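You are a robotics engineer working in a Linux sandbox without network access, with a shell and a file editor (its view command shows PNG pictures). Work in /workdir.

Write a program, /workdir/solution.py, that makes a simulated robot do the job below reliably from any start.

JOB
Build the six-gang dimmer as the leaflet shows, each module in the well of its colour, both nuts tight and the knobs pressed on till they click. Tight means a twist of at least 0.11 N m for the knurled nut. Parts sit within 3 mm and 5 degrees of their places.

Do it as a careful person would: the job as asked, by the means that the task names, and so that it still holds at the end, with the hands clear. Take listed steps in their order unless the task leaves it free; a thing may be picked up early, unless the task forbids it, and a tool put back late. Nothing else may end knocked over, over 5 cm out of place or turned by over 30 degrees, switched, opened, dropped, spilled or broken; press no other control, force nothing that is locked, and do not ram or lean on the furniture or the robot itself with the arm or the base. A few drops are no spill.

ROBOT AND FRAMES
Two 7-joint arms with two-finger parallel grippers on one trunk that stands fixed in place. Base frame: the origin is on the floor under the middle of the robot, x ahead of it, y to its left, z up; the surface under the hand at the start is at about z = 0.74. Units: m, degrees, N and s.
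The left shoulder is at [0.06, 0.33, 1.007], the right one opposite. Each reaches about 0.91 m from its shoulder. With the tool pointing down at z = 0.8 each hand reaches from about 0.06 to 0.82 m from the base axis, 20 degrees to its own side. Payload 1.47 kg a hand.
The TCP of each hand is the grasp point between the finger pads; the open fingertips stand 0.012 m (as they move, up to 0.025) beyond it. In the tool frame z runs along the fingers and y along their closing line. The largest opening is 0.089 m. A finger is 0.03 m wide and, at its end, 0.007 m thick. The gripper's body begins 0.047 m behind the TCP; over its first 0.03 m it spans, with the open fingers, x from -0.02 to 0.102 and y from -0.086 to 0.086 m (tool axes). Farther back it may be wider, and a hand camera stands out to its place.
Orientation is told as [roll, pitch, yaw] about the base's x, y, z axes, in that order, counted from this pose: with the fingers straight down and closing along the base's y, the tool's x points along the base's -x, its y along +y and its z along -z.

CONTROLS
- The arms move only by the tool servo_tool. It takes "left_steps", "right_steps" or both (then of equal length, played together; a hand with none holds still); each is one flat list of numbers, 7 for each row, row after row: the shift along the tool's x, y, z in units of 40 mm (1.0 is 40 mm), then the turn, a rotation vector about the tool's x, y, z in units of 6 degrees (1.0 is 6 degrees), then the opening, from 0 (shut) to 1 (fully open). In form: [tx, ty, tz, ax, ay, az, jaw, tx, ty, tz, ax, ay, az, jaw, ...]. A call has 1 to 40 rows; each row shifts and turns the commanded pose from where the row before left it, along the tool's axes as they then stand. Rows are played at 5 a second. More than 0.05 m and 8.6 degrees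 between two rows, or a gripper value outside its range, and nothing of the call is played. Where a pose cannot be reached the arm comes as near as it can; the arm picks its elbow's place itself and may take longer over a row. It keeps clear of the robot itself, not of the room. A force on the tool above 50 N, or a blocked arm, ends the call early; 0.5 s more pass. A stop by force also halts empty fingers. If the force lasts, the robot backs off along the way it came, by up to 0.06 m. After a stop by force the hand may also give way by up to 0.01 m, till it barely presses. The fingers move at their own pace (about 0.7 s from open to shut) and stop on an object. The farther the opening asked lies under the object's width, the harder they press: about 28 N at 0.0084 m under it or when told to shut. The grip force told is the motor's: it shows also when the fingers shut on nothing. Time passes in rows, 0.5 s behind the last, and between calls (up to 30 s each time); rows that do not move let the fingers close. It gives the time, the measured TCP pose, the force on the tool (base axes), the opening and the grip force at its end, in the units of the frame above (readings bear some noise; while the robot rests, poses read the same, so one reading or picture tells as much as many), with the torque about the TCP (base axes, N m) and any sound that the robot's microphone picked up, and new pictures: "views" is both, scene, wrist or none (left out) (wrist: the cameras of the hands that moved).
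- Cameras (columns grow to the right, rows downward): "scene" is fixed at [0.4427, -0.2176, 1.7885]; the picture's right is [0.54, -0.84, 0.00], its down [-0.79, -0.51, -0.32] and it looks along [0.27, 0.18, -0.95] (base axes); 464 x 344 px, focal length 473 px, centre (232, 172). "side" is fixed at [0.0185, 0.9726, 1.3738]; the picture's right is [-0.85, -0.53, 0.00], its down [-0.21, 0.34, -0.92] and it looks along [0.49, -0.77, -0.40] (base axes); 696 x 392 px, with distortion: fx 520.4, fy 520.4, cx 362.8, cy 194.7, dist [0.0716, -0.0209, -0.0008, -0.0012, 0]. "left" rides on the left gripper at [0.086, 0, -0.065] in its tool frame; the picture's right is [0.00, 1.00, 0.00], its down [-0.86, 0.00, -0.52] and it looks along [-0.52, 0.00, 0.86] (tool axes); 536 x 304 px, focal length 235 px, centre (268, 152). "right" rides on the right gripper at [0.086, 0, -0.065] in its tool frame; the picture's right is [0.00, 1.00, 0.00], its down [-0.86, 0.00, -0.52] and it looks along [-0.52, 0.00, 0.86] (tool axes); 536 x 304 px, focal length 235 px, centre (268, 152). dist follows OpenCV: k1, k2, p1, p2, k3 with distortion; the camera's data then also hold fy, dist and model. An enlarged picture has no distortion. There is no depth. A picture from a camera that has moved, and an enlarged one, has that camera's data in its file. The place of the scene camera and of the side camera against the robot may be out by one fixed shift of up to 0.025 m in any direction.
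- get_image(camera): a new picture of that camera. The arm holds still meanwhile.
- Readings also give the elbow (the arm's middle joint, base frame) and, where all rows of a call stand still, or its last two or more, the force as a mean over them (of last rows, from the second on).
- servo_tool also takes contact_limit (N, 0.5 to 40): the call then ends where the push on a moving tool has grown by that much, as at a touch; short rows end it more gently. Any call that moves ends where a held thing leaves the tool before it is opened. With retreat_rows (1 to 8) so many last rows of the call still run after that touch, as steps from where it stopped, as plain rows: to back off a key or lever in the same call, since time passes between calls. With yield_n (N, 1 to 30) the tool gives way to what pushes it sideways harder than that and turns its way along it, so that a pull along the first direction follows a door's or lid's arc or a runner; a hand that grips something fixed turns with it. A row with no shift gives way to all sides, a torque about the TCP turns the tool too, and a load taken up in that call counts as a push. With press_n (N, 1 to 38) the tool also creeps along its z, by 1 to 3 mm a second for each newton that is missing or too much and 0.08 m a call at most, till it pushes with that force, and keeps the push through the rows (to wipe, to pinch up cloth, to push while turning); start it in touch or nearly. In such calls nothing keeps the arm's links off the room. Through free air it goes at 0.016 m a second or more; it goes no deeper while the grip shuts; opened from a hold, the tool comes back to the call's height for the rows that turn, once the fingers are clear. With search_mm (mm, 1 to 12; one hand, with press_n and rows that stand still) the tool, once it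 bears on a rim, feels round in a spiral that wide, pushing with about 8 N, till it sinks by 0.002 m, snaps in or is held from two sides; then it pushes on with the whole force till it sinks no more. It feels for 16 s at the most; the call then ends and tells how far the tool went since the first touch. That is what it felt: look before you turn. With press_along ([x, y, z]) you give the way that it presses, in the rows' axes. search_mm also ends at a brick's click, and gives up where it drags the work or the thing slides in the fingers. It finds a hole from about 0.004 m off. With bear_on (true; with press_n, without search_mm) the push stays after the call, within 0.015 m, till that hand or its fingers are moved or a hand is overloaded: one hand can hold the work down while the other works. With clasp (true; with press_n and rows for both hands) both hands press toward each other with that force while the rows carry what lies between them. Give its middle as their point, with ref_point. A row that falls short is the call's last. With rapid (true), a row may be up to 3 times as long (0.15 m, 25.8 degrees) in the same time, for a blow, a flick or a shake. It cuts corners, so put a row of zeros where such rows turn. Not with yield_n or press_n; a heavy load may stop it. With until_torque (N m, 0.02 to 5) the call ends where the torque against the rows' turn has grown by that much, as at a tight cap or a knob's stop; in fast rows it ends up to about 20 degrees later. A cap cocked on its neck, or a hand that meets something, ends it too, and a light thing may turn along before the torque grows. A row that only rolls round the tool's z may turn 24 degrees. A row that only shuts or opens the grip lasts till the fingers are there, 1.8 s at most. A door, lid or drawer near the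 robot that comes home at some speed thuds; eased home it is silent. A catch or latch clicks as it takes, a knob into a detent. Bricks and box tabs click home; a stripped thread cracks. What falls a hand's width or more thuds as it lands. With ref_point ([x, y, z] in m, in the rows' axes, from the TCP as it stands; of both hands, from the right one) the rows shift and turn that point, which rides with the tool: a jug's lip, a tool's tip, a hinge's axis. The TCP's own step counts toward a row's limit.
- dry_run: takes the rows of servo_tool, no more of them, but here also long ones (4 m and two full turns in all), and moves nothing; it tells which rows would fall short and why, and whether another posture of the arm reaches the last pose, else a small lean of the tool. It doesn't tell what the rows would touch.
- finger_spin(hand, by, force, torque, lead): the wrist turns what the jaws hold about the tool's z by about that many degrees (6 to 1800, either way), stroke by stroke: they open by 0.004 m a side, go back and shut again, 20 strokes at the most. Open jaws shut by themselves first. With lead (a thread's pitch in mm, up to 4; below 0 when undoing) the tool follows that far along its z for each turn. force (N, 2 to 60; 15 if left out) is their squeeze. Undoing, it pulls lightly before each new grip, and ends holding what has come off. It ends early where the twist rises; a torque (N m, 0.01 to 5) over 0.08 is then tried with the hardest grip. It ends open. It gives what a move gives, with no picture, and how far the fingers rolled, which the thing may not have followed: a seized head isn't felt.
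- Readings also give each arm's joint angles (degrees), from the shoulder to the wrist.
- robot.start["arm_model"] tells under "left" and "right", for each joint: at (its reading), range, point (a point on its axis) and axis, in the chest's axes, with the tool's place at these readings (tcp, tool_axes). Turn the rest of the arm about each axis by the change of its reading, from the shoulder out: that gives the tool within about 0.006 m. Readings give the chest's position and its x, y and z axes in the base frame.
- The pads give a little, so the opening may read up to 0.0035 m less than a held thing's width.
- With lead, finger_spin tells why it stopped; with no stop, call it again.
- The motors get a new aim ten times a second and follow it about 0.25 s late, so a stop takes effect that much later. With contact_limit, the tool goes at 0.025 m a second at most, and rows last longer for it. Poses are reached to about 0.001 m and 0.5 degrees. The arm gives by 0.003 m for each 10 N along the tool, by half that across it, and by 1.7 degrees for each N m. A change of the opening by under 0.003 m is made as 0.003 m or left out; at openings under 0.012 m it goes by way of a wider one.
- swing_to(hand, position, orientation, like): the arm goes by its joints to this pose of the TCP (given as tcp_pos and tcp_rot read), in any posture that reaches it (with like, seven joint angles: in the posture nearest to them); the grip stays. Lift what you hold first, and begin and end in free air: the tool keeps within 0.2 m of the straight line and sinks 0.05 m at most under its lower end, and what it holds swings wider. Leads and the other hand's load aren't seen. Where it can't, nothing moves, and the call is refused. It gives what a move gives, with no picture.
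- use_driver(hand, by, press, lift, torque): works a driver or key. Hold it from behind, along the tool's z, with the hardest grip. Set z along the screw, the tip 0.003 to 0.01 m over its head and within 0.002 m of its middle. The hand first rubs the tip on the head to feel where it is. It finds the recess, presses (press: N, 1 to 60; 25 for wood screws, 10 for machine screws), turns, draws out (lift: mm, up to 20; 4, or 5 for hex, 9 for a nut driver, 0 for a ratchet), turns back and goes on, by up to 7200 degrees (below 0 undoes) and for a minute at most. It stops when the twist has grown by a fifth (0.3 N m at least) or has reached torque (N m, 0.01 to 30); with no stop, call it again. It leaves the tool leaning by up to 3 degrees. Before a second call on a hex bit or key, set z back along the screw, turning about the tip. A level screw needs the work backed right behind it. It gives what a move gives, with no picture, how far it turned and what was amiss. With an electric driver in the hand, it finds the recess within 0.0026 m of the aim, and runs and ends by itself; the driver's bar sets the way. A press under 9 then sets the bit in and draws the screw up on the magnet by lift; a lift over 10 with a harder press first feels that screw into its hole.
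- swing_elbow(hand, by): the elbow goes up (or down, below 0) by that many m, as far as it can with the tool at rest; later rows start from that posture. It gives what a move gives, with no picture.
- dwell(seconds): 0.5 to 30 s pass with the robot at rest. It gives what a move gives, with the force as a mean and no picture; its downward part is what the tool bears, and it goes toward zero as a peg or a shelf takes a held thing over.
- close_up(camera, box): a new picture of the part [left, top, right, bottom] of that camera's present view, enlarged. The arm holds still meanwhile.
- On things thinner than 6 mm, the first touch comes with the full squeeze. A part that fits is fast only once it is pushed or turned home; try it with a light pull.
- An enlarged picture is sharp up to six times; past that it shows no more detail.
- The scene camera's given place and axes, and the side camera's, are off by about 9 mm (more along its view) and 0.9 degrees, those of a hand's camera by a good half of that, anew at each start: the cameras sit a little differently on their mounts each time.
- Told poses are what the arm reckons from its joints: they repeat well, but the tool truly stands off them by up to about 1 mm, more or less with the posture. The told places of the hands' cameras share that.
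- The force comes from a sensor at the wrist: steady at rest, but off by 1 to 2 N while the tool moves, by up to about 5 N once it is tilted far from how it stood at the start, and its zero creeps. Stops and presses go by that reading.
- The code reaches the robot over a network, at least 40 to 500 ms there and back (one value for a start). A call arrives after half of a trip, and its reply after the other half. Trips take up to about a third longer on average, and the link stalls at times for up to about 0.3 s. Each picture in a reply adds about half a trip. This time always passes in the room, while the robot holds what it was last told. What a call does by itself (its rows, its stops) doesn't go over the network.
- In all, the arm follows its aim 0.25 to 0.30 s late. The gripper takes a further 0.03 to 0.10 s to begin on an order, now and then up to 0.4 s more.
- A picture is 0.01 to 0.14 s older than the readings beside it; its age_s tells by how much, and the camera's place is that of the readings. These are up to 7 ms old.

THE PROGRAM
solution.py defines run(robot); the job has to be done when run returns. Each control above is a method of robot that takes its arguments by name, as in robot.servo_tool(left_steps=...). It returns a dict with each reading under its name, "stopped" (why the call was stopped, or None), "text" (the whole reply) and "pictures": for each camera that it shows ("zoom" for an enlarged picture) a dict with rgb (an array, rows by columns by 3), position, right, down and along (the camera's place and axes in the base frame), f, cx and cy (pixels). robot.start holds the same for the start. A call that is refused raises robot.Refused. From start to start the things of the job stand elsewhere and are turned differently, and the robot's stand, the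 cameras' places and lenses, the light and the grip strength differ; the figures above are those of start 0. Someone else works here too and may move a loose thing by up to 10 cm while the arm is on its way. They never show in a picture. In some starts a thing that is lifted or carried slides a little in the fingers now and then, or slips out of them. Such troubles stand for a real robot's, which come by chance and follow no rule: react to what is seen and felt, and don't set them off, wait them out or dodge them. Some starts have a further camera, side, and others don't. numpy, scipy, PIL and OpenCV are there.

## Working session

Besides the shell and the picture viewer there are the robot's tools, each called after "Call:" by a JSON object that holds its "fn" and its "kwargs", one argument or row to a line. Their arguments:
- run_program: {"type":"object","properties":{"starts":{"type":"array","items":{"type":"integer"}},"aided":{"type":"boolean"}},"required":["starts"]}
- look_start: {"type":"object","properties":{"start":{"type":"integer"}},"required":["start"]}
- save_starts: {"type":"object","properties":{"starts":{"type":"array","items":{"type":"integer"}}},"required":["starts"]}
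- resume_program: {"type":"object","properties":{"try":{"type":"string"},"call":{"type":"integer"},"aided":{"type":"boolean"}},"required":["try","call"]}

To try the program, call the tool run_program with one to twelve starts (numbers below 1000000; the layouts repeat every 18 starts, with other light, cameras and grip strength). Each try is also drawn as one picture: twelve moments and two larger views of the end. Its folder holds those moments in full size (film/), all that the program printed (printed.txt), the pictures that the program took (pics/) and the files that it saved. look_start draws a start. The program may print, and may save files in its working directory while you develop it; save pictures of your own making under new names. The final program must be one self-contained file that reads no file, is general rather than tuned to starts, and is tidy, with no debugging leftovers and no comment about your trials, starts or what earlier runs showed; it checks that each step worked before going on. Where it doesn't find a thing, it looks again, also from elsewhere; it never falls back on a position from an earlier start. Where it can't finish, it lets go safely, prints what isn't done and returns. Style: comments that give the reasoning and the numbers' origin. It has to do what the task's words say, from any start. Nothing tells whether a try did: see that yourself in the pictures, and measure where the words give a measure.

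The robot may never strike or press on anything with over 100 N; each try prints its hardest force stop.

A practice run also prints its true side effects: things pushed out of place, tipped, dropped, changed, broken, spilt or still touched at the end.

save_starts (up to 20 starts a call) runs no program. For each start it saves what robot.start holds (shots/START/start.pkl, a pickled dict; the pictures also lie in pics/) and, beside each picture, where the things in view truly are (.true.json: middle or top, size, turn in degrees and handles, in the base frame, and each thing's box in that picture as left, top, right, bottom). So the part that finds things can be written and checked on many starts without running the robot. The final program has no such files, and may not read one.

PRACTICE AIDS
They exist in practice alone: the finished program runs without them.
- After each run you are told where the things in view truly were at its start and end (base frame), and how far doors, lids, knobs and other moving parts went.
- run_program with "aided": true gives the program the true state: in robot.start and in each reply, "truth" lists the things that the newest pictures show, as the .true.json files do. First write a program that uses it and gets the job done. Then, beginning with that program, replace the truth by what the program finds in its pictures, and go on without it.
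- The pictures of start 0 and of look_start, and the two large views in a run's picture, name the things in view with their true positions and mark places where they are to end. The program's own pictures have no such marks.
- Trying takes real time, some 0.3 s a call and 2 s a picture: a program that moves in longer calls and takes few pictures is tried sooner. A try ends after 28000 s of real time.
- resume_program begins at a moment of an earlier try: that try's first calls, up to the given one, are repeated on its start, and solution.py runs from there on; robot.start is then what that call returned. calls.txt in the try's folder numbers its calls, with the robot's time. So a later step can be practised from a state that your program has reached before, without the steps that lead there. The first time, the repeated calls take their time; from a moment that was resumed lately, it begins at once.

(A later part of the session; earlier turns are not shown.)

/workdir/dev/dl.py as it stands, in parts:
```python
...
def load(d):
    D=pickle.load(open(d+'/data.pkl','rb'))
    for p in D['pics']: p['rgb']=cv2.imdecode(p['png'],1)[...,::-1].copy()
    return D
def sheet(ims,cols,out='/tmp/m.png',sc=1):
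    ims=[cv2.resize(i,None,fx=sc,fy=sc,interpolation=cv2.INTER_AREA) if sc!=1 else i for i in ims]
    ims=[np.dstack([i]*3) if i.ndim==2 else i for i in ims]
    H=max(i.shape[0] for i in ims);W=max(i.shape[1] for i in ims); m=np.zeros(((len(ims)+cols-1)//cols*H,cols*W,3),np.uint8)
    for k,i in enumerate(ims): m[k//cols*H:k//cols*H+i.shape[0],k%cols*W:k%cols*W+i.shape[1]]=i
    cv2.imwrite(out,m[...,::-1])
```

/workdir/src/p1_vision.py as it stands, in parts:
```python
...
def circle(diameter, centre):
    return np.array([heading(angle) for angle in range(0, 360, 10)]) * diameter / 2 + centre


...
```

```bash
cd /workdir && cat dev/c1.py dev/t_s2.py dev/t_s3.py dev/mont.py; ls runs runs/019_start1; ls shots/0 shots/0/pics
```

```text
import numpy as np, cv2, pickle, math, json
from scipy.spatial.transform import Rotation
UP=np.array([0,0,1.]); W=0.0888
def heading(a): return np.array([math.cos(math.radians(a)),math.sin(math.radians(a)),0.])
def axes(a,t=0):
    s,c=math.sin(math.radians(t)),math.cos(math.radians(t)); x=heading(a)*c+UP*s; z=heading(a)*s-UP*c
    return np.stack([x,np.cross(z,x),z],1)
FLIP=np.diag([-1.,1.,-1.])
def wrap(a): return (a+180)%360-180
class Arm:
    def __init__(s,c,name):
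        s.c=c; s.name=name; s.side=1 if name=='left' else -1; s.sh=np.array([0.06,0.33*s.side,1.007]); s.jaw=0.0888
    def az(s,p): return math.degrees(math.atan2(p[1]-s.sh[1],p[0]-s.sh[0]))
    def meas(s): return np.array(s.c.last[s.name+'_tcp_pos']),Rotation.from_euler('xyz',s.c.last[s.name+'_tcp_rot'],degrees=True).as_matrix()@FLIP
    def swing(s,p,a,t):
        az=s.az(p); like=[-s.side*az,0,0,95,0,80-t,s.side*wrap(a-az)]
        s.c.upd(s.c.r.swing_to(hand=s.name,position=[float(v) for v in p],orientation=[float(v) for v in Rotation.from_matrix(axes(a,t)@FLIP).as_euler('xyz',degrees=True)],like=[float(v) for v in like]))
        s.p=np.array(p,float); s.a=a; s.t=t; s.R=axes(a,t); s.log('swing')
    def move(s,p,a=None,t=None,jaw=None):
        p=np.array(p,float); a=s.a if a is None else s.az(p)+wrap(a-s.az(p)); t=s.t if t is None else t
        if jaw is not None: s.jaw=jaw
        for k in range(2):
            n=max(1,math.ceil(max(np.linalg.norm(p-s.p)/0.045,math.hypot(a-s.a,t-s.t)/8)))
            rows=[]; p0,R0=s.p,s.R
            for u in np.arange(1,n+1)/n:
                p1=s.p+u*(p-s.p); R1=axes(s.a+u*(a-s.a),s.t+u*(t-s.t))
                rows.append([*(R0.T@(p1-p0)/0.04),*(Rotation.from_matrix(R0.T@R1).as_rotvec(degrees=True)/6),s.jaw/W]); p0,R0=p1,R1
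            for i in range(0,n,40): r=s.c.upd(s.c.r.servo_tool(**{s.name+'_steps':[float(v) for row in rows[i:i+40] for v in row]}))
            s.p,s.R,s.a,s.t=p,axes(a,t),a,t; s.log('move'); m,Rm=s.meas()
            if np.linalg.norm(m-p)<0.002 and Rotation.from_matrix(Rm.T@s.R).magnitude()<0.02: return True
            s.p,s.R=m,Rm; s.c.out.append('MISS '+str(r['stopped'])+' '+r['text'][-200:])
        return False
    def log(s,tag):
        r=s.c.last; s.c.out.append('%.1f %s %s %s a%.0f t%.0f err %s q %s'%(r['time_s'],s.name[0],tag,np.round(s.p,3),s.a,s.t,np.round((s.meas()[0]-s.p)*1000,1),[round(v) for v in r[s.name+'_joint angles']]))
    def pic(s,tag,P=None,rad=None):
        if P is None: r=s.c.r.get_image(camera=s.name); pic=r['pictures'][s.name]
        else:
            p,R=s.meas(); d=R.T@(np.array(P)-p)-[0.086,0,-0.065]; z=d@[-0.5162,0,0.8565]
            u=268+235*d[1]/z; v=152+235*(d@[-0.8565,0,-0.5162])/z; hh=min(152,max(rad*235/z,152/6)); hw=hh*536/304
            u=min(max(u,hw),536-hw); v=min(max(v,hh),304-hh)
            r=s.c.r.close_up(camera=s.name,box=[int(round(x)) for x in (u-hw,v-hh,u+hw,v+hh)]); pic=r['pictures']['zoom']
        d={k:v for k,v in pic.items() if k!='rgb'}; d.update(png=cv2.imencode('.png',pic['rgb'][...,::-1])[1],tag=tag,hand=s.name,tcp=s.meas(),a=s.a,t=s.t,P=P,truth=r.get('truth')); s.c.pics.append(d)
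    def look_from(s,P,a,t,dist):
        R=axes(a,t); return np.array(P)-R@(np.array([0.086,0,-0.065])+dist*np.array([-0.5162,0,0.8565]))
class Cell:
    def __init__(s,r): s.r=r; s.last=r.start; s.pics=[]; s.out=[]
    def upd(s,r):
        if 'time_s' in r: s.last=r
        return r
def run(robot):
    c=Cell(robot); L,R=Arm(c,'left'),Arm(c,'right')
    try: job(c,L,R)
    finally:
        pickle.dump(dict(pics=c.pics,truth=robot.start.get('truth'),model=robot.start['arm_model']),open('data.pkl','wb')); open('log.txt','w').write('\n'.join(c.out))
        print(sum('MISS' in l for l in c.out),'misses')
def job(c,L,R):
    for A in(L,R): A.swing([0.48,0.42*A.side,1.0],0,31); A.jaw=0.02
    truth={}
    for A in(L,R):
        for x,y in[(0.48,0.40),(0.72,0.40),(0.72,0.12),(0.48,0.12)]:
            A.move([x,y*A.side,1.0]); A.pic('survey')
            for t in c.pics[-1]['truth']: truth[tuple(t['centre'])]=t
        B=np.array([0.61,0.02,0.745]); az=A.az(B); A.jaw=0.06
        for rel,t,d in[(0,31,0.30),(0,31,0.2),(-90,0,0.21),(-90,0,0.30),(0,0,0.21),(90,0,0.30),(90,0,0.21)]:
            A.move(A.look_from(B,az+rel,t,d),az+rel,t); A.pic('box',B,0.085)
        seen={}
        for t in truth.values():
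            P=np.array(t['centre']); n=t['name']
            if P[1]*A.side<0.02 or 'rest' in n or P[0]>0.76 or np.linalg.norm((P-A.sh)[:2])>0.69 or seen.get(n,0)>=2: continue
            seen[n]=seen.get(n,0)+1; a=A.az(P)+(40 if seen[n]==1 else -60)
            if 'plate' in n: A.move(A.look_from(P,a,31,0.25),a,31); A.pic(n,P,0.12)
            else: A.move([P[0],P[1],0.87],a,0); A.pic(n,P,0.04)
        A.move([0.45,0.42*A.side,1.0],0,0)
import sys,time; sys.path.insert(0,'../src')
from b_vision import *; from dl import *
np.set_printoptions(precision=2,suppress=True,linewidth=200)
def draw(v,kind,pose,img=None):
    im=(v.rgb if img is None else img).clip(0,255).astype(np.uint8).copy(); P,N=outline(v,SHAPES[kind][0],pose,5)
    for u in v.project(pose(P)): cv2.circle(im,(int(u[0]*16),int(u[1]*16)),12,(0,255,255),-1,cv2.LINE_AA,4)
    return im
def calib(s,verbose=True):
    class L: mount=np.zeros(6)
    class R: mount=np.zeros(6)
    arms=dict(left=L,right=R); D=load(f'../runs/019_start{s}'); ims=[]
    for h in arms:
        B=[View(p,arms[h]) for p in D['pics'] if p['tag']=='box' and p['hand']==h]
        sing=[fit('box',v,find_lattice(v,patch_score,0.745)[1],[.01,.01,.01,.02,.02,.1]) for v in B]
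        ims+=[draw(v,'box',p) for v,(p,q) in zip(B,sing)]
        m,box,rms=solve_mount([(v,p) for v,(p,q) in zip(B,sing)],Pose([*sing[0][0].place[:2],0.745],turn(sing[0][0].yaw))); arms[h].mount=m
        if verbose:
            print(s,h,'q',np.array([q for p,q in sing]),'mount',m[:3]*1000,np.degrees(m[3:]),'box',box.place*1000,round(box.yaw,2),'rms',round(rms*1000,2))
            print('   ',[((p.place-box.place)*1000).round(1).tolist() for p,q in [fit('box',v,box,[.01,.01,.01,0,0,.1]) for v in B]])
    return D,arms,ims
if __name__=='__main__':
    for s in (1,6): D,arms,ims=calib(s)
    sheet(ims[:6],3)
from t_s2 import *; from c_detect import *
def mk(p,arms,w=0.02):
    v=View(p,arms[p['hand']]); t,R=p['tcp']
    v.fingers=Pose(t,R)([(x,s*(w/2+y),z) for x in(-.016,.016) for s in(-1,1) for y,z in((0.014,0.026),(0.045,-0.04))]); return v
KIND={'dimmer module':'module','knurled nut':'nut','dimmer knob':'knob','faceplate':'plate'}
if __name__=='__main__':
  ims=[]
  for s in (1,6):
    D,arms,_=calib(s,False); T=D['pics'][-1]['truth']; T={tuple(t['centre']):t for p in D['pics'] for t in p['truth']+D['truth']}.values()
    for p in D['pics']:
        if p['tag']=='survey':
            v=mk(p,arms); o=[]
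            for d in detect_parts(v):
                t=min(T,key=lambda t:apart(t['centre'],d.place)); e=apart(t['centre'],d.place)
                o.append('%s%.2f:%s'%(d.kind[0],d.score,('%.0f'%(e*1000)+('/%.0f'%wrap(d.pose.yaw-t['yaw'],180) if d.kind=='module' else '')) if e<0.02 and KIND.get(t['name'])==d.kind else 'X%s'%d.place[:2].round(2).tolist()))
            print(' '.join(o))
        elif p['tag'] in KIND:
            k=KIND[p['tag']]; v=mk(p,arms); t=min(T,key=lambda t:apart(t['centre'],p['P']) if t['name']==p['tag'] else 9)
            st=Pose([*t['centre'][:2],0.778 if k=='plate' else TABLE],turn(t['yaw']))
            po,q=fit(k,v,st,[.005,.005,0,0,0,.1 if k in('module','plate') else 0]); po2,q2=fit(k,v,po,[.005,.005,.005,0,0,.1 if k in('module','plate') else 0])
            print('  ',k,(po.place-st.place)*1000,round(wrap(po.yaw-st.yaw),1),round(q,2),'free z',(po2.place-st.place)*1000,round(q2,2)); ims.append(draw(v,k,po))
  sheet(ims[:12],3)
import sys,cv2,numpy as np,glob,os
# usage: mont.py out cols scale files...
out,cols,sc=sys.argv[1],int(sys.argv[2]),float(sys.argv[3]); fs=sys.argv[4:]
ims=[cv2.imread(f) for f in fs]
ims=[cv2.resize(i,None,fx=sc,fy=sc,interpolation=cv2.INTER_AREA if sc<1 else cv2.INTER_CUBIC) if sc!=1 else i for i in ims]
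H=max(i.shape[0] for i in ims);W=max(i.shape[1] for i in ims)
rows=(len(ims)+cols-1)//cols; m=np.zeros((rows*H,cols*W,3),np.uint8)
for k,(i,f) in enumerate(zip(ims,fs)):
    y,x=k//cols*H,k%cols*W; m[y:y+i.shape[0],x:x+i.shape[1]]=i
    cv2.putText(m,os.path.basename(f)[:-4],(x+3,y+14),0,0.45,(0,255,255),1,cv2.LINE_AA)
cv2.imwrite(out,m)
runs:
002_start0
003_start0
004_start0
005_start0
007_start0
008_start0
009_start0
010_start0
011_start0
012_start0
013_start0
014_start0
015_start0
016_start0
017_start0
018_start0
019_start1
019_start2
019_start6

runs/019_start1:
calls.txt
data.pkl
film
film.png
log.txt
pics
printed.txt
solution.py
shots/0:
pics
start.pkl

shots/0/pics:
000_left.json
000_left.png
000_left.true.json
000_right.json
000_right.png
000_right.true.json
000_scene.json
000_scene.png
000_scene.true.json
000_side.json
000_side.png
000_side.true.json
```

View /workdir/start0/pics/000_scene.png

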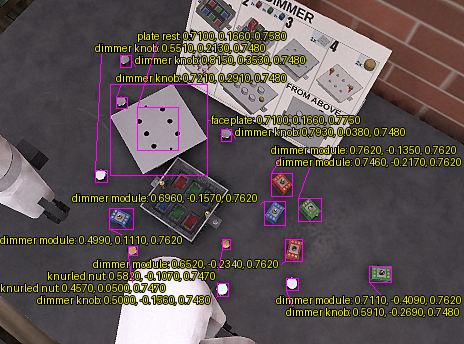

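```bash
cd /workdir && cat shots/0/pics/000_scene.true.json | head -c 900; echo; cat > dev/lay.py <<'E'
import json,glob,numpy as np,cv2,pickle
def truth(s):
    T={}
    for f in glob.glob(f'/workdir/shots/{s}/pics/*.true.json'):
        d=json.load(open(f)); d=d if isinstance(d,list) else d.get('things',d.get('truth'))
        for t in d: T[(t['name'],tuple(np.round(t['centre'],3)))]=t
    return list(T.values())
if __name__=='__main__':
    ims=[]
    for s in range(18):
        d=pickle.load(open(f'/workdir/shots/{s}/start.pkl','rb')); p=d['pictures']['scene']
        X,Y=np.meshgrid(np.arange(1.06,0.28,-0.003),np.arange(0.62,-0.66,-0.003),indexing='ij'); P=np.dstack([X,Y,np.full_like(X,0.755)])-p['position']
        z=P@p['along']; u=p['cx']+p['f']*(P@p['right'])/z; v=p['cy']+p['f']*(P@p['down'])/z
        im=cv2.remap(p['rgb'],np.float32(u),np.float32(v),cv2.INTER_LINEAR)[...,::-1].copy()
        for t in truth(s):
            c=t['centre']; col={'dimmer module':(0,255,255),'knurled nut':(0,128,255),'dimmer knob':(255,0,255)}.get(t['name'],(255,255,0))
            cv2.circle(im,(int((0.62-c[1])/0.003),int((1.06-c[0])/0.003)),7,col,1)
        for sy in(1,-1): cv2.circle(im,(int((0.62-0.33*sy)/0.003),int((1.06-0.06)/0.003)),int(0.70/0.003),(0,255,0),1)
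        cv2.putText(im,str(s),(3,16),0,0.6,(0,255,255),2); ims.append(im)
    m=np.vstack([np.hstack(ims[i*4:i*4+4]+[ims[0]*0]*(4-len(ims[i*4:i*4+4]))) for i in range(5)]); cv2.imwrite('/tmp/m.png',m)
E
python dev/lay.py
```

```text
{"time_s": 0.0, "things": [{"name": "dimmer module", "centre": [0.696, -0.157, 0.762], "size": [0.027, 0.038, 0.045], "yaw": -91.0, "tilt": 0, "foot_top_z": [0.74, 0.785], "box": [264, 201, 285, 225]}, {"name": "dimmer module", "centre": [0.746, -0.217, 0.762], "size": [0.027, 0.038, 0.045], "yaw": 164.0, "tilt": 0, "foot_top_z": [0.74, 0.785], "box": [298, 198, 321, 221]}, {"name": "dimmer module", "centre": [0.762, -0.135, 0.762], "size": [0.027, 0.038, 0.045], "yaw": -15.0, "tilt": 0, "foot_top_z": [0.74, 0.785], "box": [271, 173, 292, 196]}, {"name": "dimmer module", "centre": [0.652, -0.234, 0.762], "size": [0.027, 0.038, 0.045], "yaw": 109.0, "tilt": 0, "foot_top_z": [0.74, 0.785], "box": [285, 239, 302, 261]}, {"name": "dimmer module", "centre": [0.711, -0.409, 0.762], "size": [0.027, 0.038, 0.045], "yaw": -151.0, "tilt": 0, "foot_top_z": [0.74, 0.785], "box": [369, 266, 391, 282]
```

View /tmp/m.png

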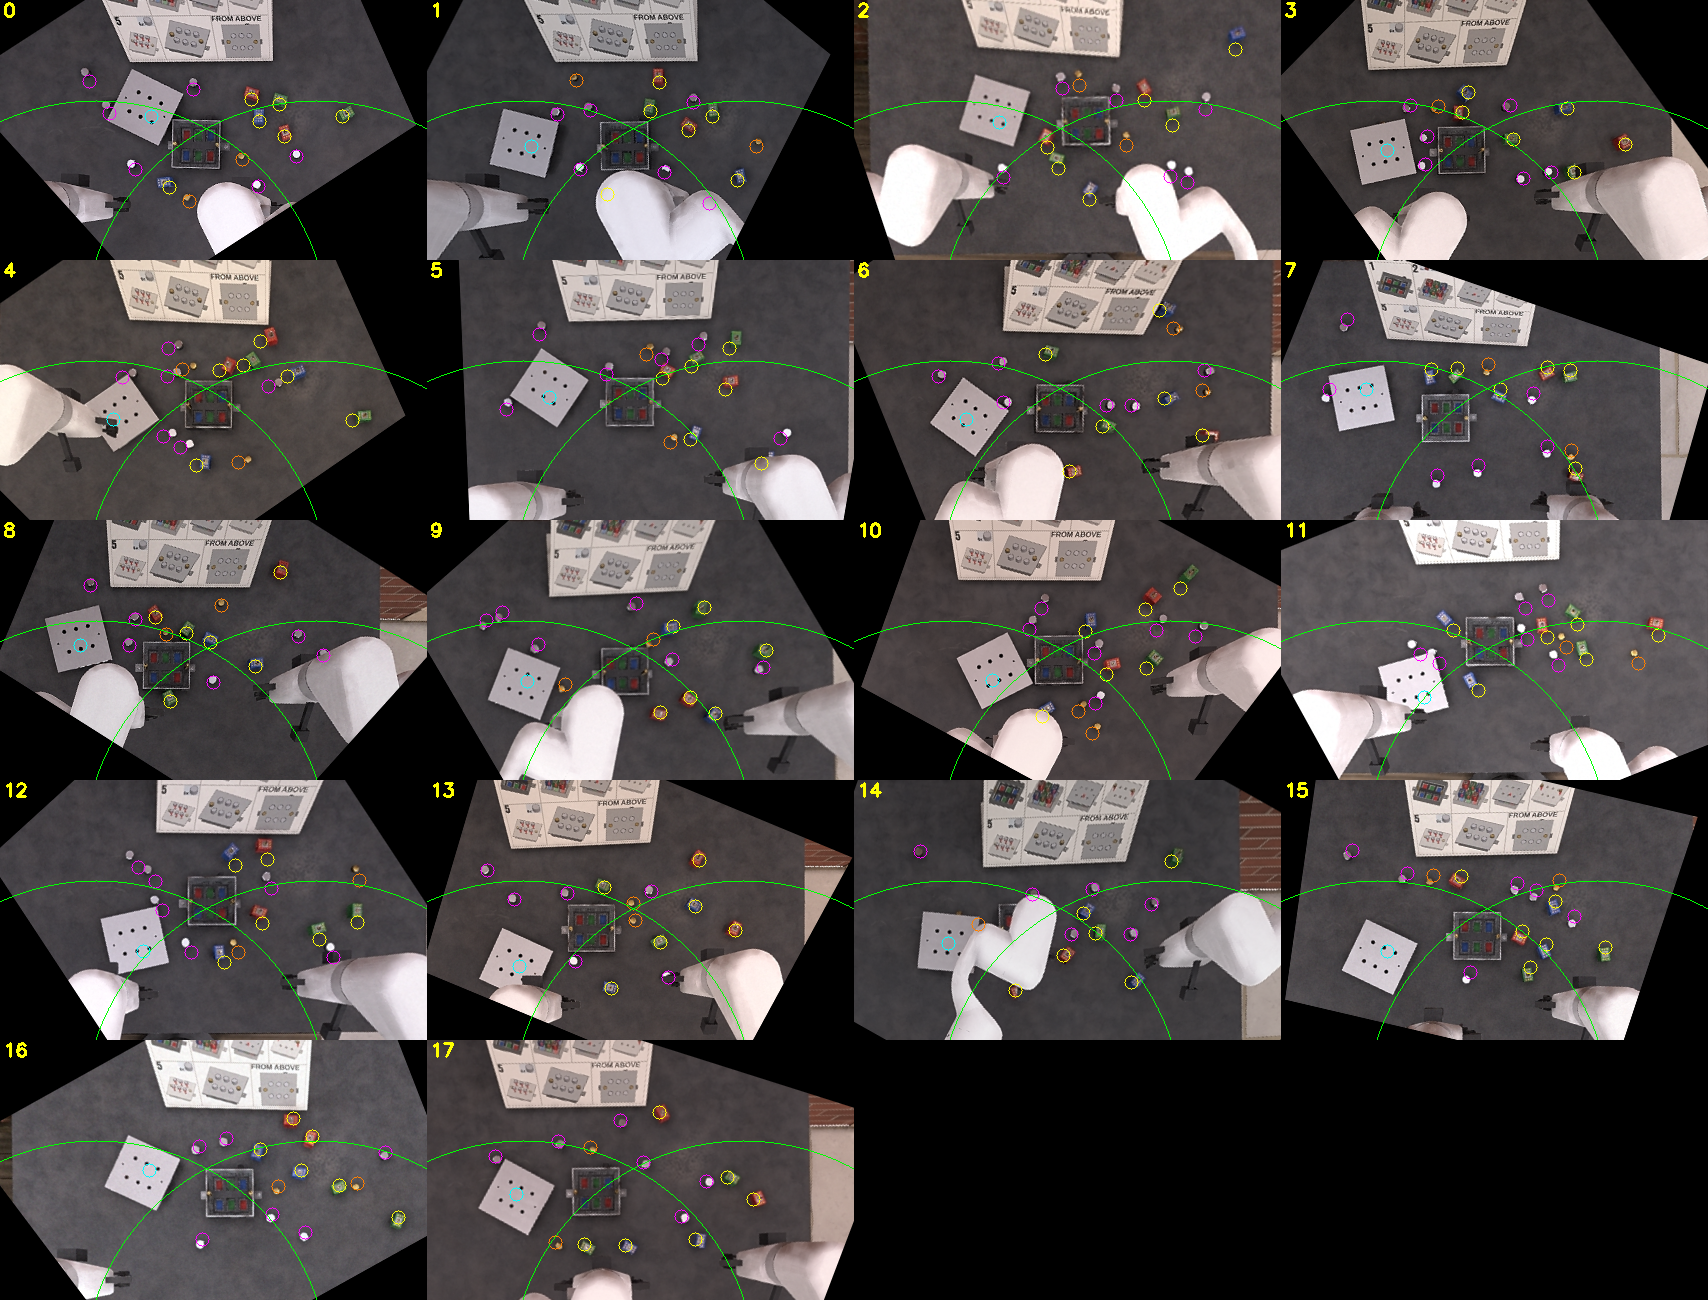

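```bash
cd /workdir/dev && python -c "
from lay import *; from dl import *
for s in range(18):
    T=truth(s); print(s,[(t['name'][:5],t['centre'][:2],t['yaw'])+((t['size'],) if s==0 else ()) for t in T if 'plate' in t['name']], len(T))
D=load('../runs/019_start1'); B=[p for p in D['pics'] if p['tag']=='box']; S=[p for p in D['pics'] if p['tag']=='survey']
sheet([B[0]['rgb'],B[3]['rgb'],B[5]['rgb'],S[2]['rgb'],S[3]['rgb'],S[6]['rgb']],3)
"; head -30 ../runs/019_start1/log.txt
```

```text
0 [('facep', [0.71, 0.166], -115.0, [0.163, 0.163, 0.006]), ('plate', [0.71, 0.166], -115.0, [0.114, 0.1, 0.036])] 16
1 [('facep', [0.621, 0.306], -105.0), ('plate', [0.621, 0.306], -105.0)] 16
2 [('facep', [0.692, 0.184], -108.0), ('plate', [0.692, 0.184], -108.0)] 16
3 [('facep', [0.608, 0.301], -79.0), ('plate', [0.608, 0.301], -79.0)] 15
4 [('facep', [0.581, 0.278], -55.0), ('plate', [0.581, 0.278], -55.0)] 16
5 [('facep', [0.649, 0.252], -124.0)] 15
6 [('facep', [0.582, 0.284], -126.0), ('plate', [0.582, 0.284], -126.0)] 16
7 [('facep', [0.671, 0.363], -79.0), ('plate', [0.671, 0.363], -79.0)] 16
8 [('facep', [0.684, 0.379], -76.0), ('plate', [0.684, 0.379], -76.0)] 16
9 [('facep', [0.576, 0.319], -112.0), ('plate', [0.576, 0.319], -112.0)] 16
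10 [('facep', [0.579, 0.204], -64.0), ('plate', [0.579, 0.204], -64.0)] 16
11 [('facep', [0.529, 0.19], -75.0), ('plate', [0.529, 0.19], -75.0)] 16
12 [('facep', [0.546, 0.191], -78.0), ('plate', [0.546, 0.191], -78.0)] 16
13 [('facep', [0.502, 0.341], -115.0), ('plate', [0.502, 0.341], -115.0)] 16
14 [('facep', [0.569, 0.337], -97.0), ('plate', [0.569, 0.337], -97.0)] 15
15 [('facep', [0.547, 0.302], -115.0), ('plate', [0.547, 0.302], -115.0)] 16
16 [('facep', [0.668, 0.171], -115.0)] 15
17 [('facep', [0.596, 0.353], -119.0)] 15
2.8 l swing [0.48 0.42 1.  ] a0 t31 err [ 0.2  0.4 -0.1] q [-58, -36, 40, 146, 51, 42, -51]
6.6 r swing [ 0.48 -0.42  1.  ] a0 t31 err [-0.3  0.  -0.7] q [-58, -36, 40, 146, 51, 42, -51]
8.0 l move [0.48 0.4  1.  ] a0 t31 err [-0.1  0.1  0.2] q [-56, -38, 41, 147, 51, 42, -48]
11.4 l move [0.72 0.4  1.  ] a0 t31 err [-0.6  0.5 -0.4] q [-52, 26, 52, 101, -29, 34, 11]
14.6 l move [0.72 0.12 1.  ] a0 t31 err [ 0.5  1.3 -0.3] q [-15, 30, 44, 90, -46, 45, 47]
17.6 l move [0.48 0.12 1.  ] a0 t31 err [0.2 0.4 0.1] q [-14, -25, 44, 141, 3, 30, 28]
20.3 l move [0.575 0.04  0.945] a-29 t31 err [-0.4 -0.1  0.9] q [-18, 12, 48, 123, -24, 18, 18]
22.8 l move [0.575 0.04  0.845] a-29 t31 err [0.4 0.5 0. ] q [-2, 24, 27, 123, -52, 8, 41]
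26.2 l move [0.599 0.    0.86 ] a-119 t0 err [1.  1.  0.2] q [-6, 53, 57, 79, -45, 72, -65]
28.7 l move [ 0.576 -0.04   0.937] a-119 t0 err [ 0.5 -0.  -0.7] q [1, 49, 59, 71, -41, 81, -63]
32.1 l move [0.63  0.009 0.86 ] a-29 t0 err [ 0.3 -0.5 -0.3] q [3, 50, 42, 72, -34, 70, 17]
35.6 l move [0.644 0.08  0.937] a61 t0 err [-0.   0.   0.1] q [4, 38, 29, 73, -18, 73, 93]
37.2 l move [0.621 0.04  0.86 ] a61 t0 err [ 0.6 -0.3  0. ] q [8, 41, 27, 81, -20, 63, 99]
39.8 l move [0.478 0.079 0.87 ] a9 t0 err [ 0.   0.5 -1. ] q [-13, 14, 46, 121, -14, 49, 50]
42.8 l move [0.589 0.282 0.925] a38 t31 err [-0.5 -1.5 -0.4] q [-18, 5, 30, 127, -45, 37, 83]
45.6 l move [0.553 0.159 0.87 ] a21 t0 err [ 0.1 -0.1 -1. ] q [-19, 21, 42, 113, -18, 52, 52]
49.0 l move [0.717 0.228 0.87 ] a-69 t0 err [ 0.1 -0.6 -0.8] q [-17, 54, 46, 66, -37, 74, -43]
51.9 l move [0.45 0.42 1.  ] a0 t0 err [-0.1 -0.4 -0.9] q [-63, -21, 44, 126, 16, 70, -27]
53.4 r move [ 0.48 -0.4   1.  ] a0 t31 err [-0.2 -0.1 -0.1] q [-56, -38, 41, 147, 51, 42, -48]
56.8 r move [ 0.72 -0.4   1.  ] a0 t31 err [ 0.  -0.5  0.1] q [-53, 26, 53, 101, -29, 33, 11]
59.2 r move [ 0.72 -0.12  1.  ] a0 t31 err [ 0.2 -2.8  0.3] q [-15, 30, 43, 90, -45, 44, 46]
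MISS None -0.3401, 1.2422]
right joints allow a turn about the tool's z of: [140.0, -230.0]
chest position: [0.0001, -0.0004, 1.007]
chest axes: [[1.0, 0.0001, 0.0], [-0.0001, 1.0, 0.0001], [0.0, -0.0001, 1.0]]
60.9 r move [ 0.72 -0.12  1.  ] a0 t31 err [-0.4  3.1  0.1] q [-14, 30, 43, 90, -45, 45, 47]
MISS None lbow: [0.2442, -0.3379, 1.241]
right joints allow a turn about the tool's z of: [140.0, -230.0]
chest position: [0.0001, -0.0003, 1.007]
chest axes: [[1.0, 0.0, 0.0], [0.0, 1.0, 0.0], [0.0, 0.0, 1.0]]
```

View /tmp/m.png

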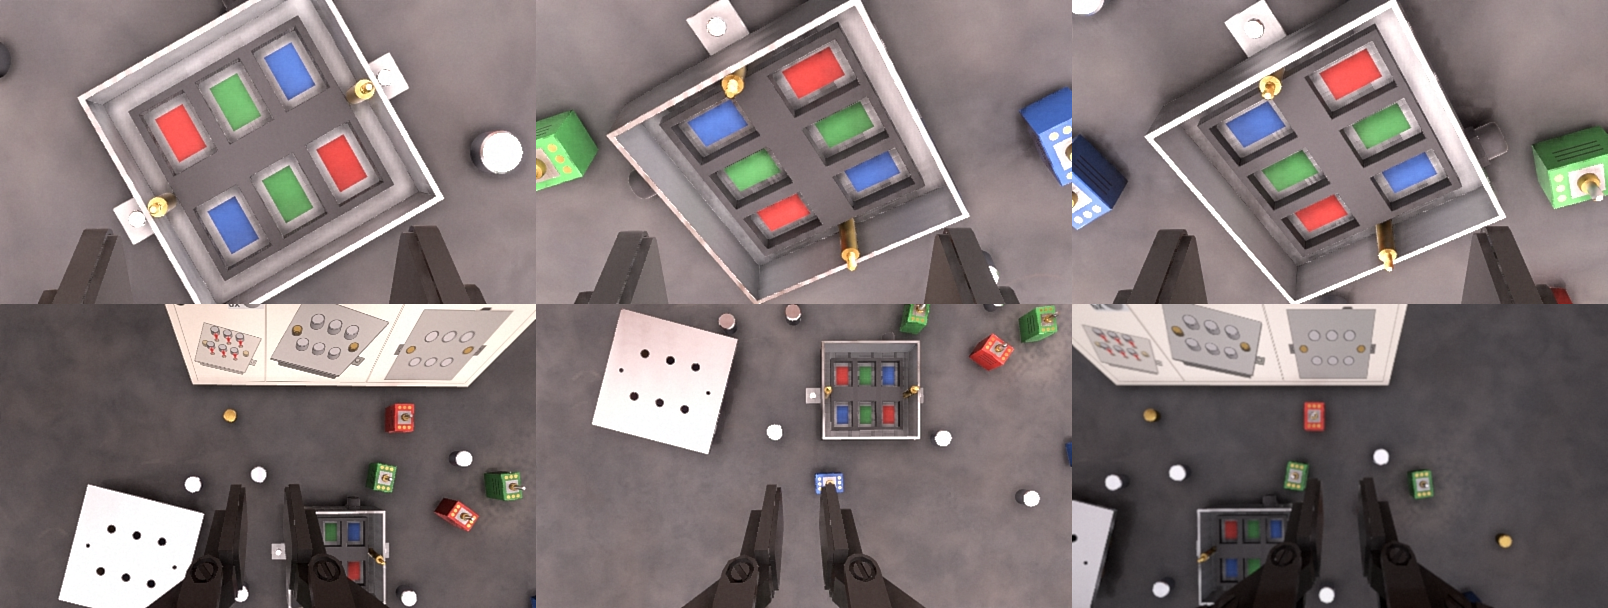

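```bash
cd /workdir && python -c "
import pickle,glob
for s in list(range(18))+[18,36,1000,77777]:
    d=pickle.load(open(f'shots/{s}/start.pkl','rb')); print(s,d['left_tcp_pos'],d['left_tcp_rot'],d['right_tcp_pos'],d['right_tcp_rot'],list(d['pictures']))
" | cut -c1-170 | awk 'NR%3==1'; python -c "
import pickle
d=pickle.load(open('shots/0/start.pkl','rb')); print(d['arm_model']['left']['point'][0],d['arm_model']['right']['point'][0],d['arm_model']['left']['range'])"; cat dev/xl2.py dev/e7.py dev/e8.py; grep -h -i "search\|felt" runs/01*/printed.txt | head
```

```text
0 [0.4356, 0.1556, 1.023] [0.0, 0.0, 0.0] [0.4353, -0.1581, 1.0574] [-0.1, -0.1, -0.1] ['scene', 'right', 'left', 'side']
3 [0.4127, 0.2102, 1.0382] [0.0, -0.1, 0.0] [0.4542, -0.0908, 1.0309] [0.0, 0.0, 0.0] ['scene', 'right', 'left', 'side']
6 [0.4154, 0.2039, 1.091] [0.0, 0.0, 0.0] [0.4368, -0.1532, 1.0267] [0.0, 0.0, 0.0] ['scene', 'right', 'left', 'side']
9 [0.411, 0.2131, 1.0621] [0.0, 0.0, 0.1] [0.4249, -0.1828, 1.0334] [0.0, 0.0, 0.1] ['scene', 'right', 'left', 'side']
12 [0.406, 0.2221, 1.0675] [0.0, 0.0, 0.1] [0.4267, -0.1796, 1.0438] [-0.1, -0.1, 0.0] ['scene', 'right', 'left', 'side']
15 [0.3743, 0.1151, 1.0834] [0.0, 0.0, 0.1] [0.4328, -0.1646, 1.0375] [0.0, 0.0, 0.0] ['scene', 'right', 'left', 'side']
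18 [0.444, 0.1286, 1.0243] [0.0, 0.1, 0.0] [0.4323, -0.1648, 1.0603] [0.0, 0.0, 0.0] ['scene', 'right', 'left', 'side']
77777 [0.4406, 0.1426, 1.0273] [0.0, 0.0, 0.0] [0.4065, -0.2219, 1.0309] [0.1, -0.1, 0.0] ['scene', 'right', 'left', 'side']
[0.06, 0.33, 0.0] [0.06, -0.33, 0.0] [[-175.0, 175.0], [-116.0, 118.0], [-175.0, 175.0], [-3.0, 181.0], [-175.0, 175.0], [-95.0, 178.0], [-175.0, 175.0]]
W=0.0888
def hand(a,t=0):
    A=az(a); s,c=math.sin(math.radians(t)),math.cos(math.radians(t)); return frame(A*s-UP*c,A*c+UP*s)
class Y(X):
    """as X, but rows start from the commanded pose"""
    def __init__(s,robot):
        X.__init__(s,robot); s.aim={h:s.pose(h) for h in('left','right')}; s.k={h:1 for h in s.aim}
    def rows(s,h,p,R,jaw=None,step=0.04,dstep=8,n=None,frm=None): return X.rows(s,h,p,R,jaw,step,dstep,n,s.aim[h])
    def move(s,h,p,R=None,**kw):
        if R is None: R=s.aim[h][1]
        p=np.array(p,float); p0=s.aim[h][0]; r=X.move(s,h,p,R,**kw); m,Rm=s.pose(h)
        if 'out of reach' in r['text'] or 'press_n' in kw: s.sync(h)
        elif r['stopped'] and np.linalg.norm(p-p0)>1e-5:
            d=(p-p0)/np.linalg.norm(p-p0); s.aim[h]=(p0+d*((m-p0)@d),R)
        else:
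            s.k[h]=min(s.k[h]+1,6); g=1/s.k[h]
            s.aim[h]=(p+g*(m-p),rv(g*Rot.from_matrix(Rm@R.T).as_rotvec())@R)
        return r
    def sync(s,h): s.aim[h]=s.pose(h); s.k[h]=1
    def show(s,h,tag=''):
        r=s.last
        extra=[l for l in r['text'].split('\n') if not l.startswith(('time_s','left_','right_','chest')) and 'joints allow' not in l and l!=r['stopped']]
        print('%.1f'%r['time_s'],h[0],tag,'|',r[h+'_tcp_pos'],r[h+'_tcp_rot'],'F',r[h+'_force'],'T',r[h+'_wrist_torque'],'w',r[h+'_grip_width'],r[h+'_grasp_force'],(r['stopped'] or '')[:70],extra or '')
    def tell(s,name): print([(t['centre'],t['yaw'],t['tilt']) for t in s.things(name) if 'rest' not in t['name'] and abs(t['centre'][0]-.61)<.09 and abs(t['centre'][1]-.02)<.09])
def run(robot):
    x=Y(robot); h='right'; x.jaw[h]=0.008/W
    zt=0.002+tip(0.018); robot.start['pictures']['side']=x.pic('side','s0')
    for k in range(3):
        r=x.upd(robot.finger_spin(hand=h,by=1800,force=15,torque=0.16,lead=1.0)); x.show(h,'spin'); print({k:v for k,v in r.items() if not k.startswith(('left','right','chest','text','pictures','truth'))})
        x.zoom('side','c%d'%k,[0.61,-0.041,0.785],0.02); x.tell('nut')
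        if r['stopped']: break
    x.sync(h); x.jaw[h]=0.03/W
    x.move(h,x.aim[h][0]+[0,0,0.06])
    R=down(-90); x.move(h,[0.5,-0.156,0.86],R,jaw=0.04/W)
    K=np.array([0.5,-0.156,0.74]); zt=0.005+tip(0.024)
    x.move(h,K+[0,0,zt],R); x.grip(h,0.014/W,4); x.move(h,K+[0,0,0.12],R)
    x.zoom(h,'k0',x.pose(h)[0]+[0,0,-0.018],0.025)
    S=np.array([0.58,-0.0155,0.789]); x.move(h,S+[0,0,0.07],R); x.move(h,S+[0,0,zt+0.003],R)
    x.move(h,S+[0,0,zt-0.008],R,step=0.001,contact_limit=3); print('knob bottom',x.pose(h)[0][2]-zt); x.tell('knob')
    for k in range(8):
        r=x.move(h,x.aim[h][0]+[0,0,-0.0015],R,hold=2); print('knob bottom',x.pose(h)[0][2]-zt)
        if r[h+'_force'][2]>30 or r[h+'_force'][2]<-30: break
    x.zoom('side','k1',S,0.02); x.tell('knob')
    x.grip(h,0.034/W,3); x.move(h,S+[0,0,0.08],R); x.zoom(h,'k2',S,0.04); x.tell('knob')
def run(robot):
    x=Y(robot); h='right'; x.jaw[h]=0.014/W
    zt=0.005+tip(0.024); R=down(-90)
    for k in range(12):
        rows=[0,0,0.0015/0.04,0,0,0,x.jaw[h]]+[0,0,0,0,0,0,x.jaw[h]]*2
        r=x.upd(robot.servo_tool(right_steps=rows)); x.show(h,'step'); print('knob bottom',x.pose(h)[0][2]-zt,[k for k in r if not k.startswith(('left','right','chest'))])
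        if abs(r[h+'_force'][2])>36: break
    x.tell('knob'); x.sync(h)
    x.grip(h,0.034/W,3); S=np.array([0.58,-0.0155,0.789]); x.move(h,S+[0,0,0.08],R); x.zoom(h,'k2',S,0.04); x.tell('knob')
```

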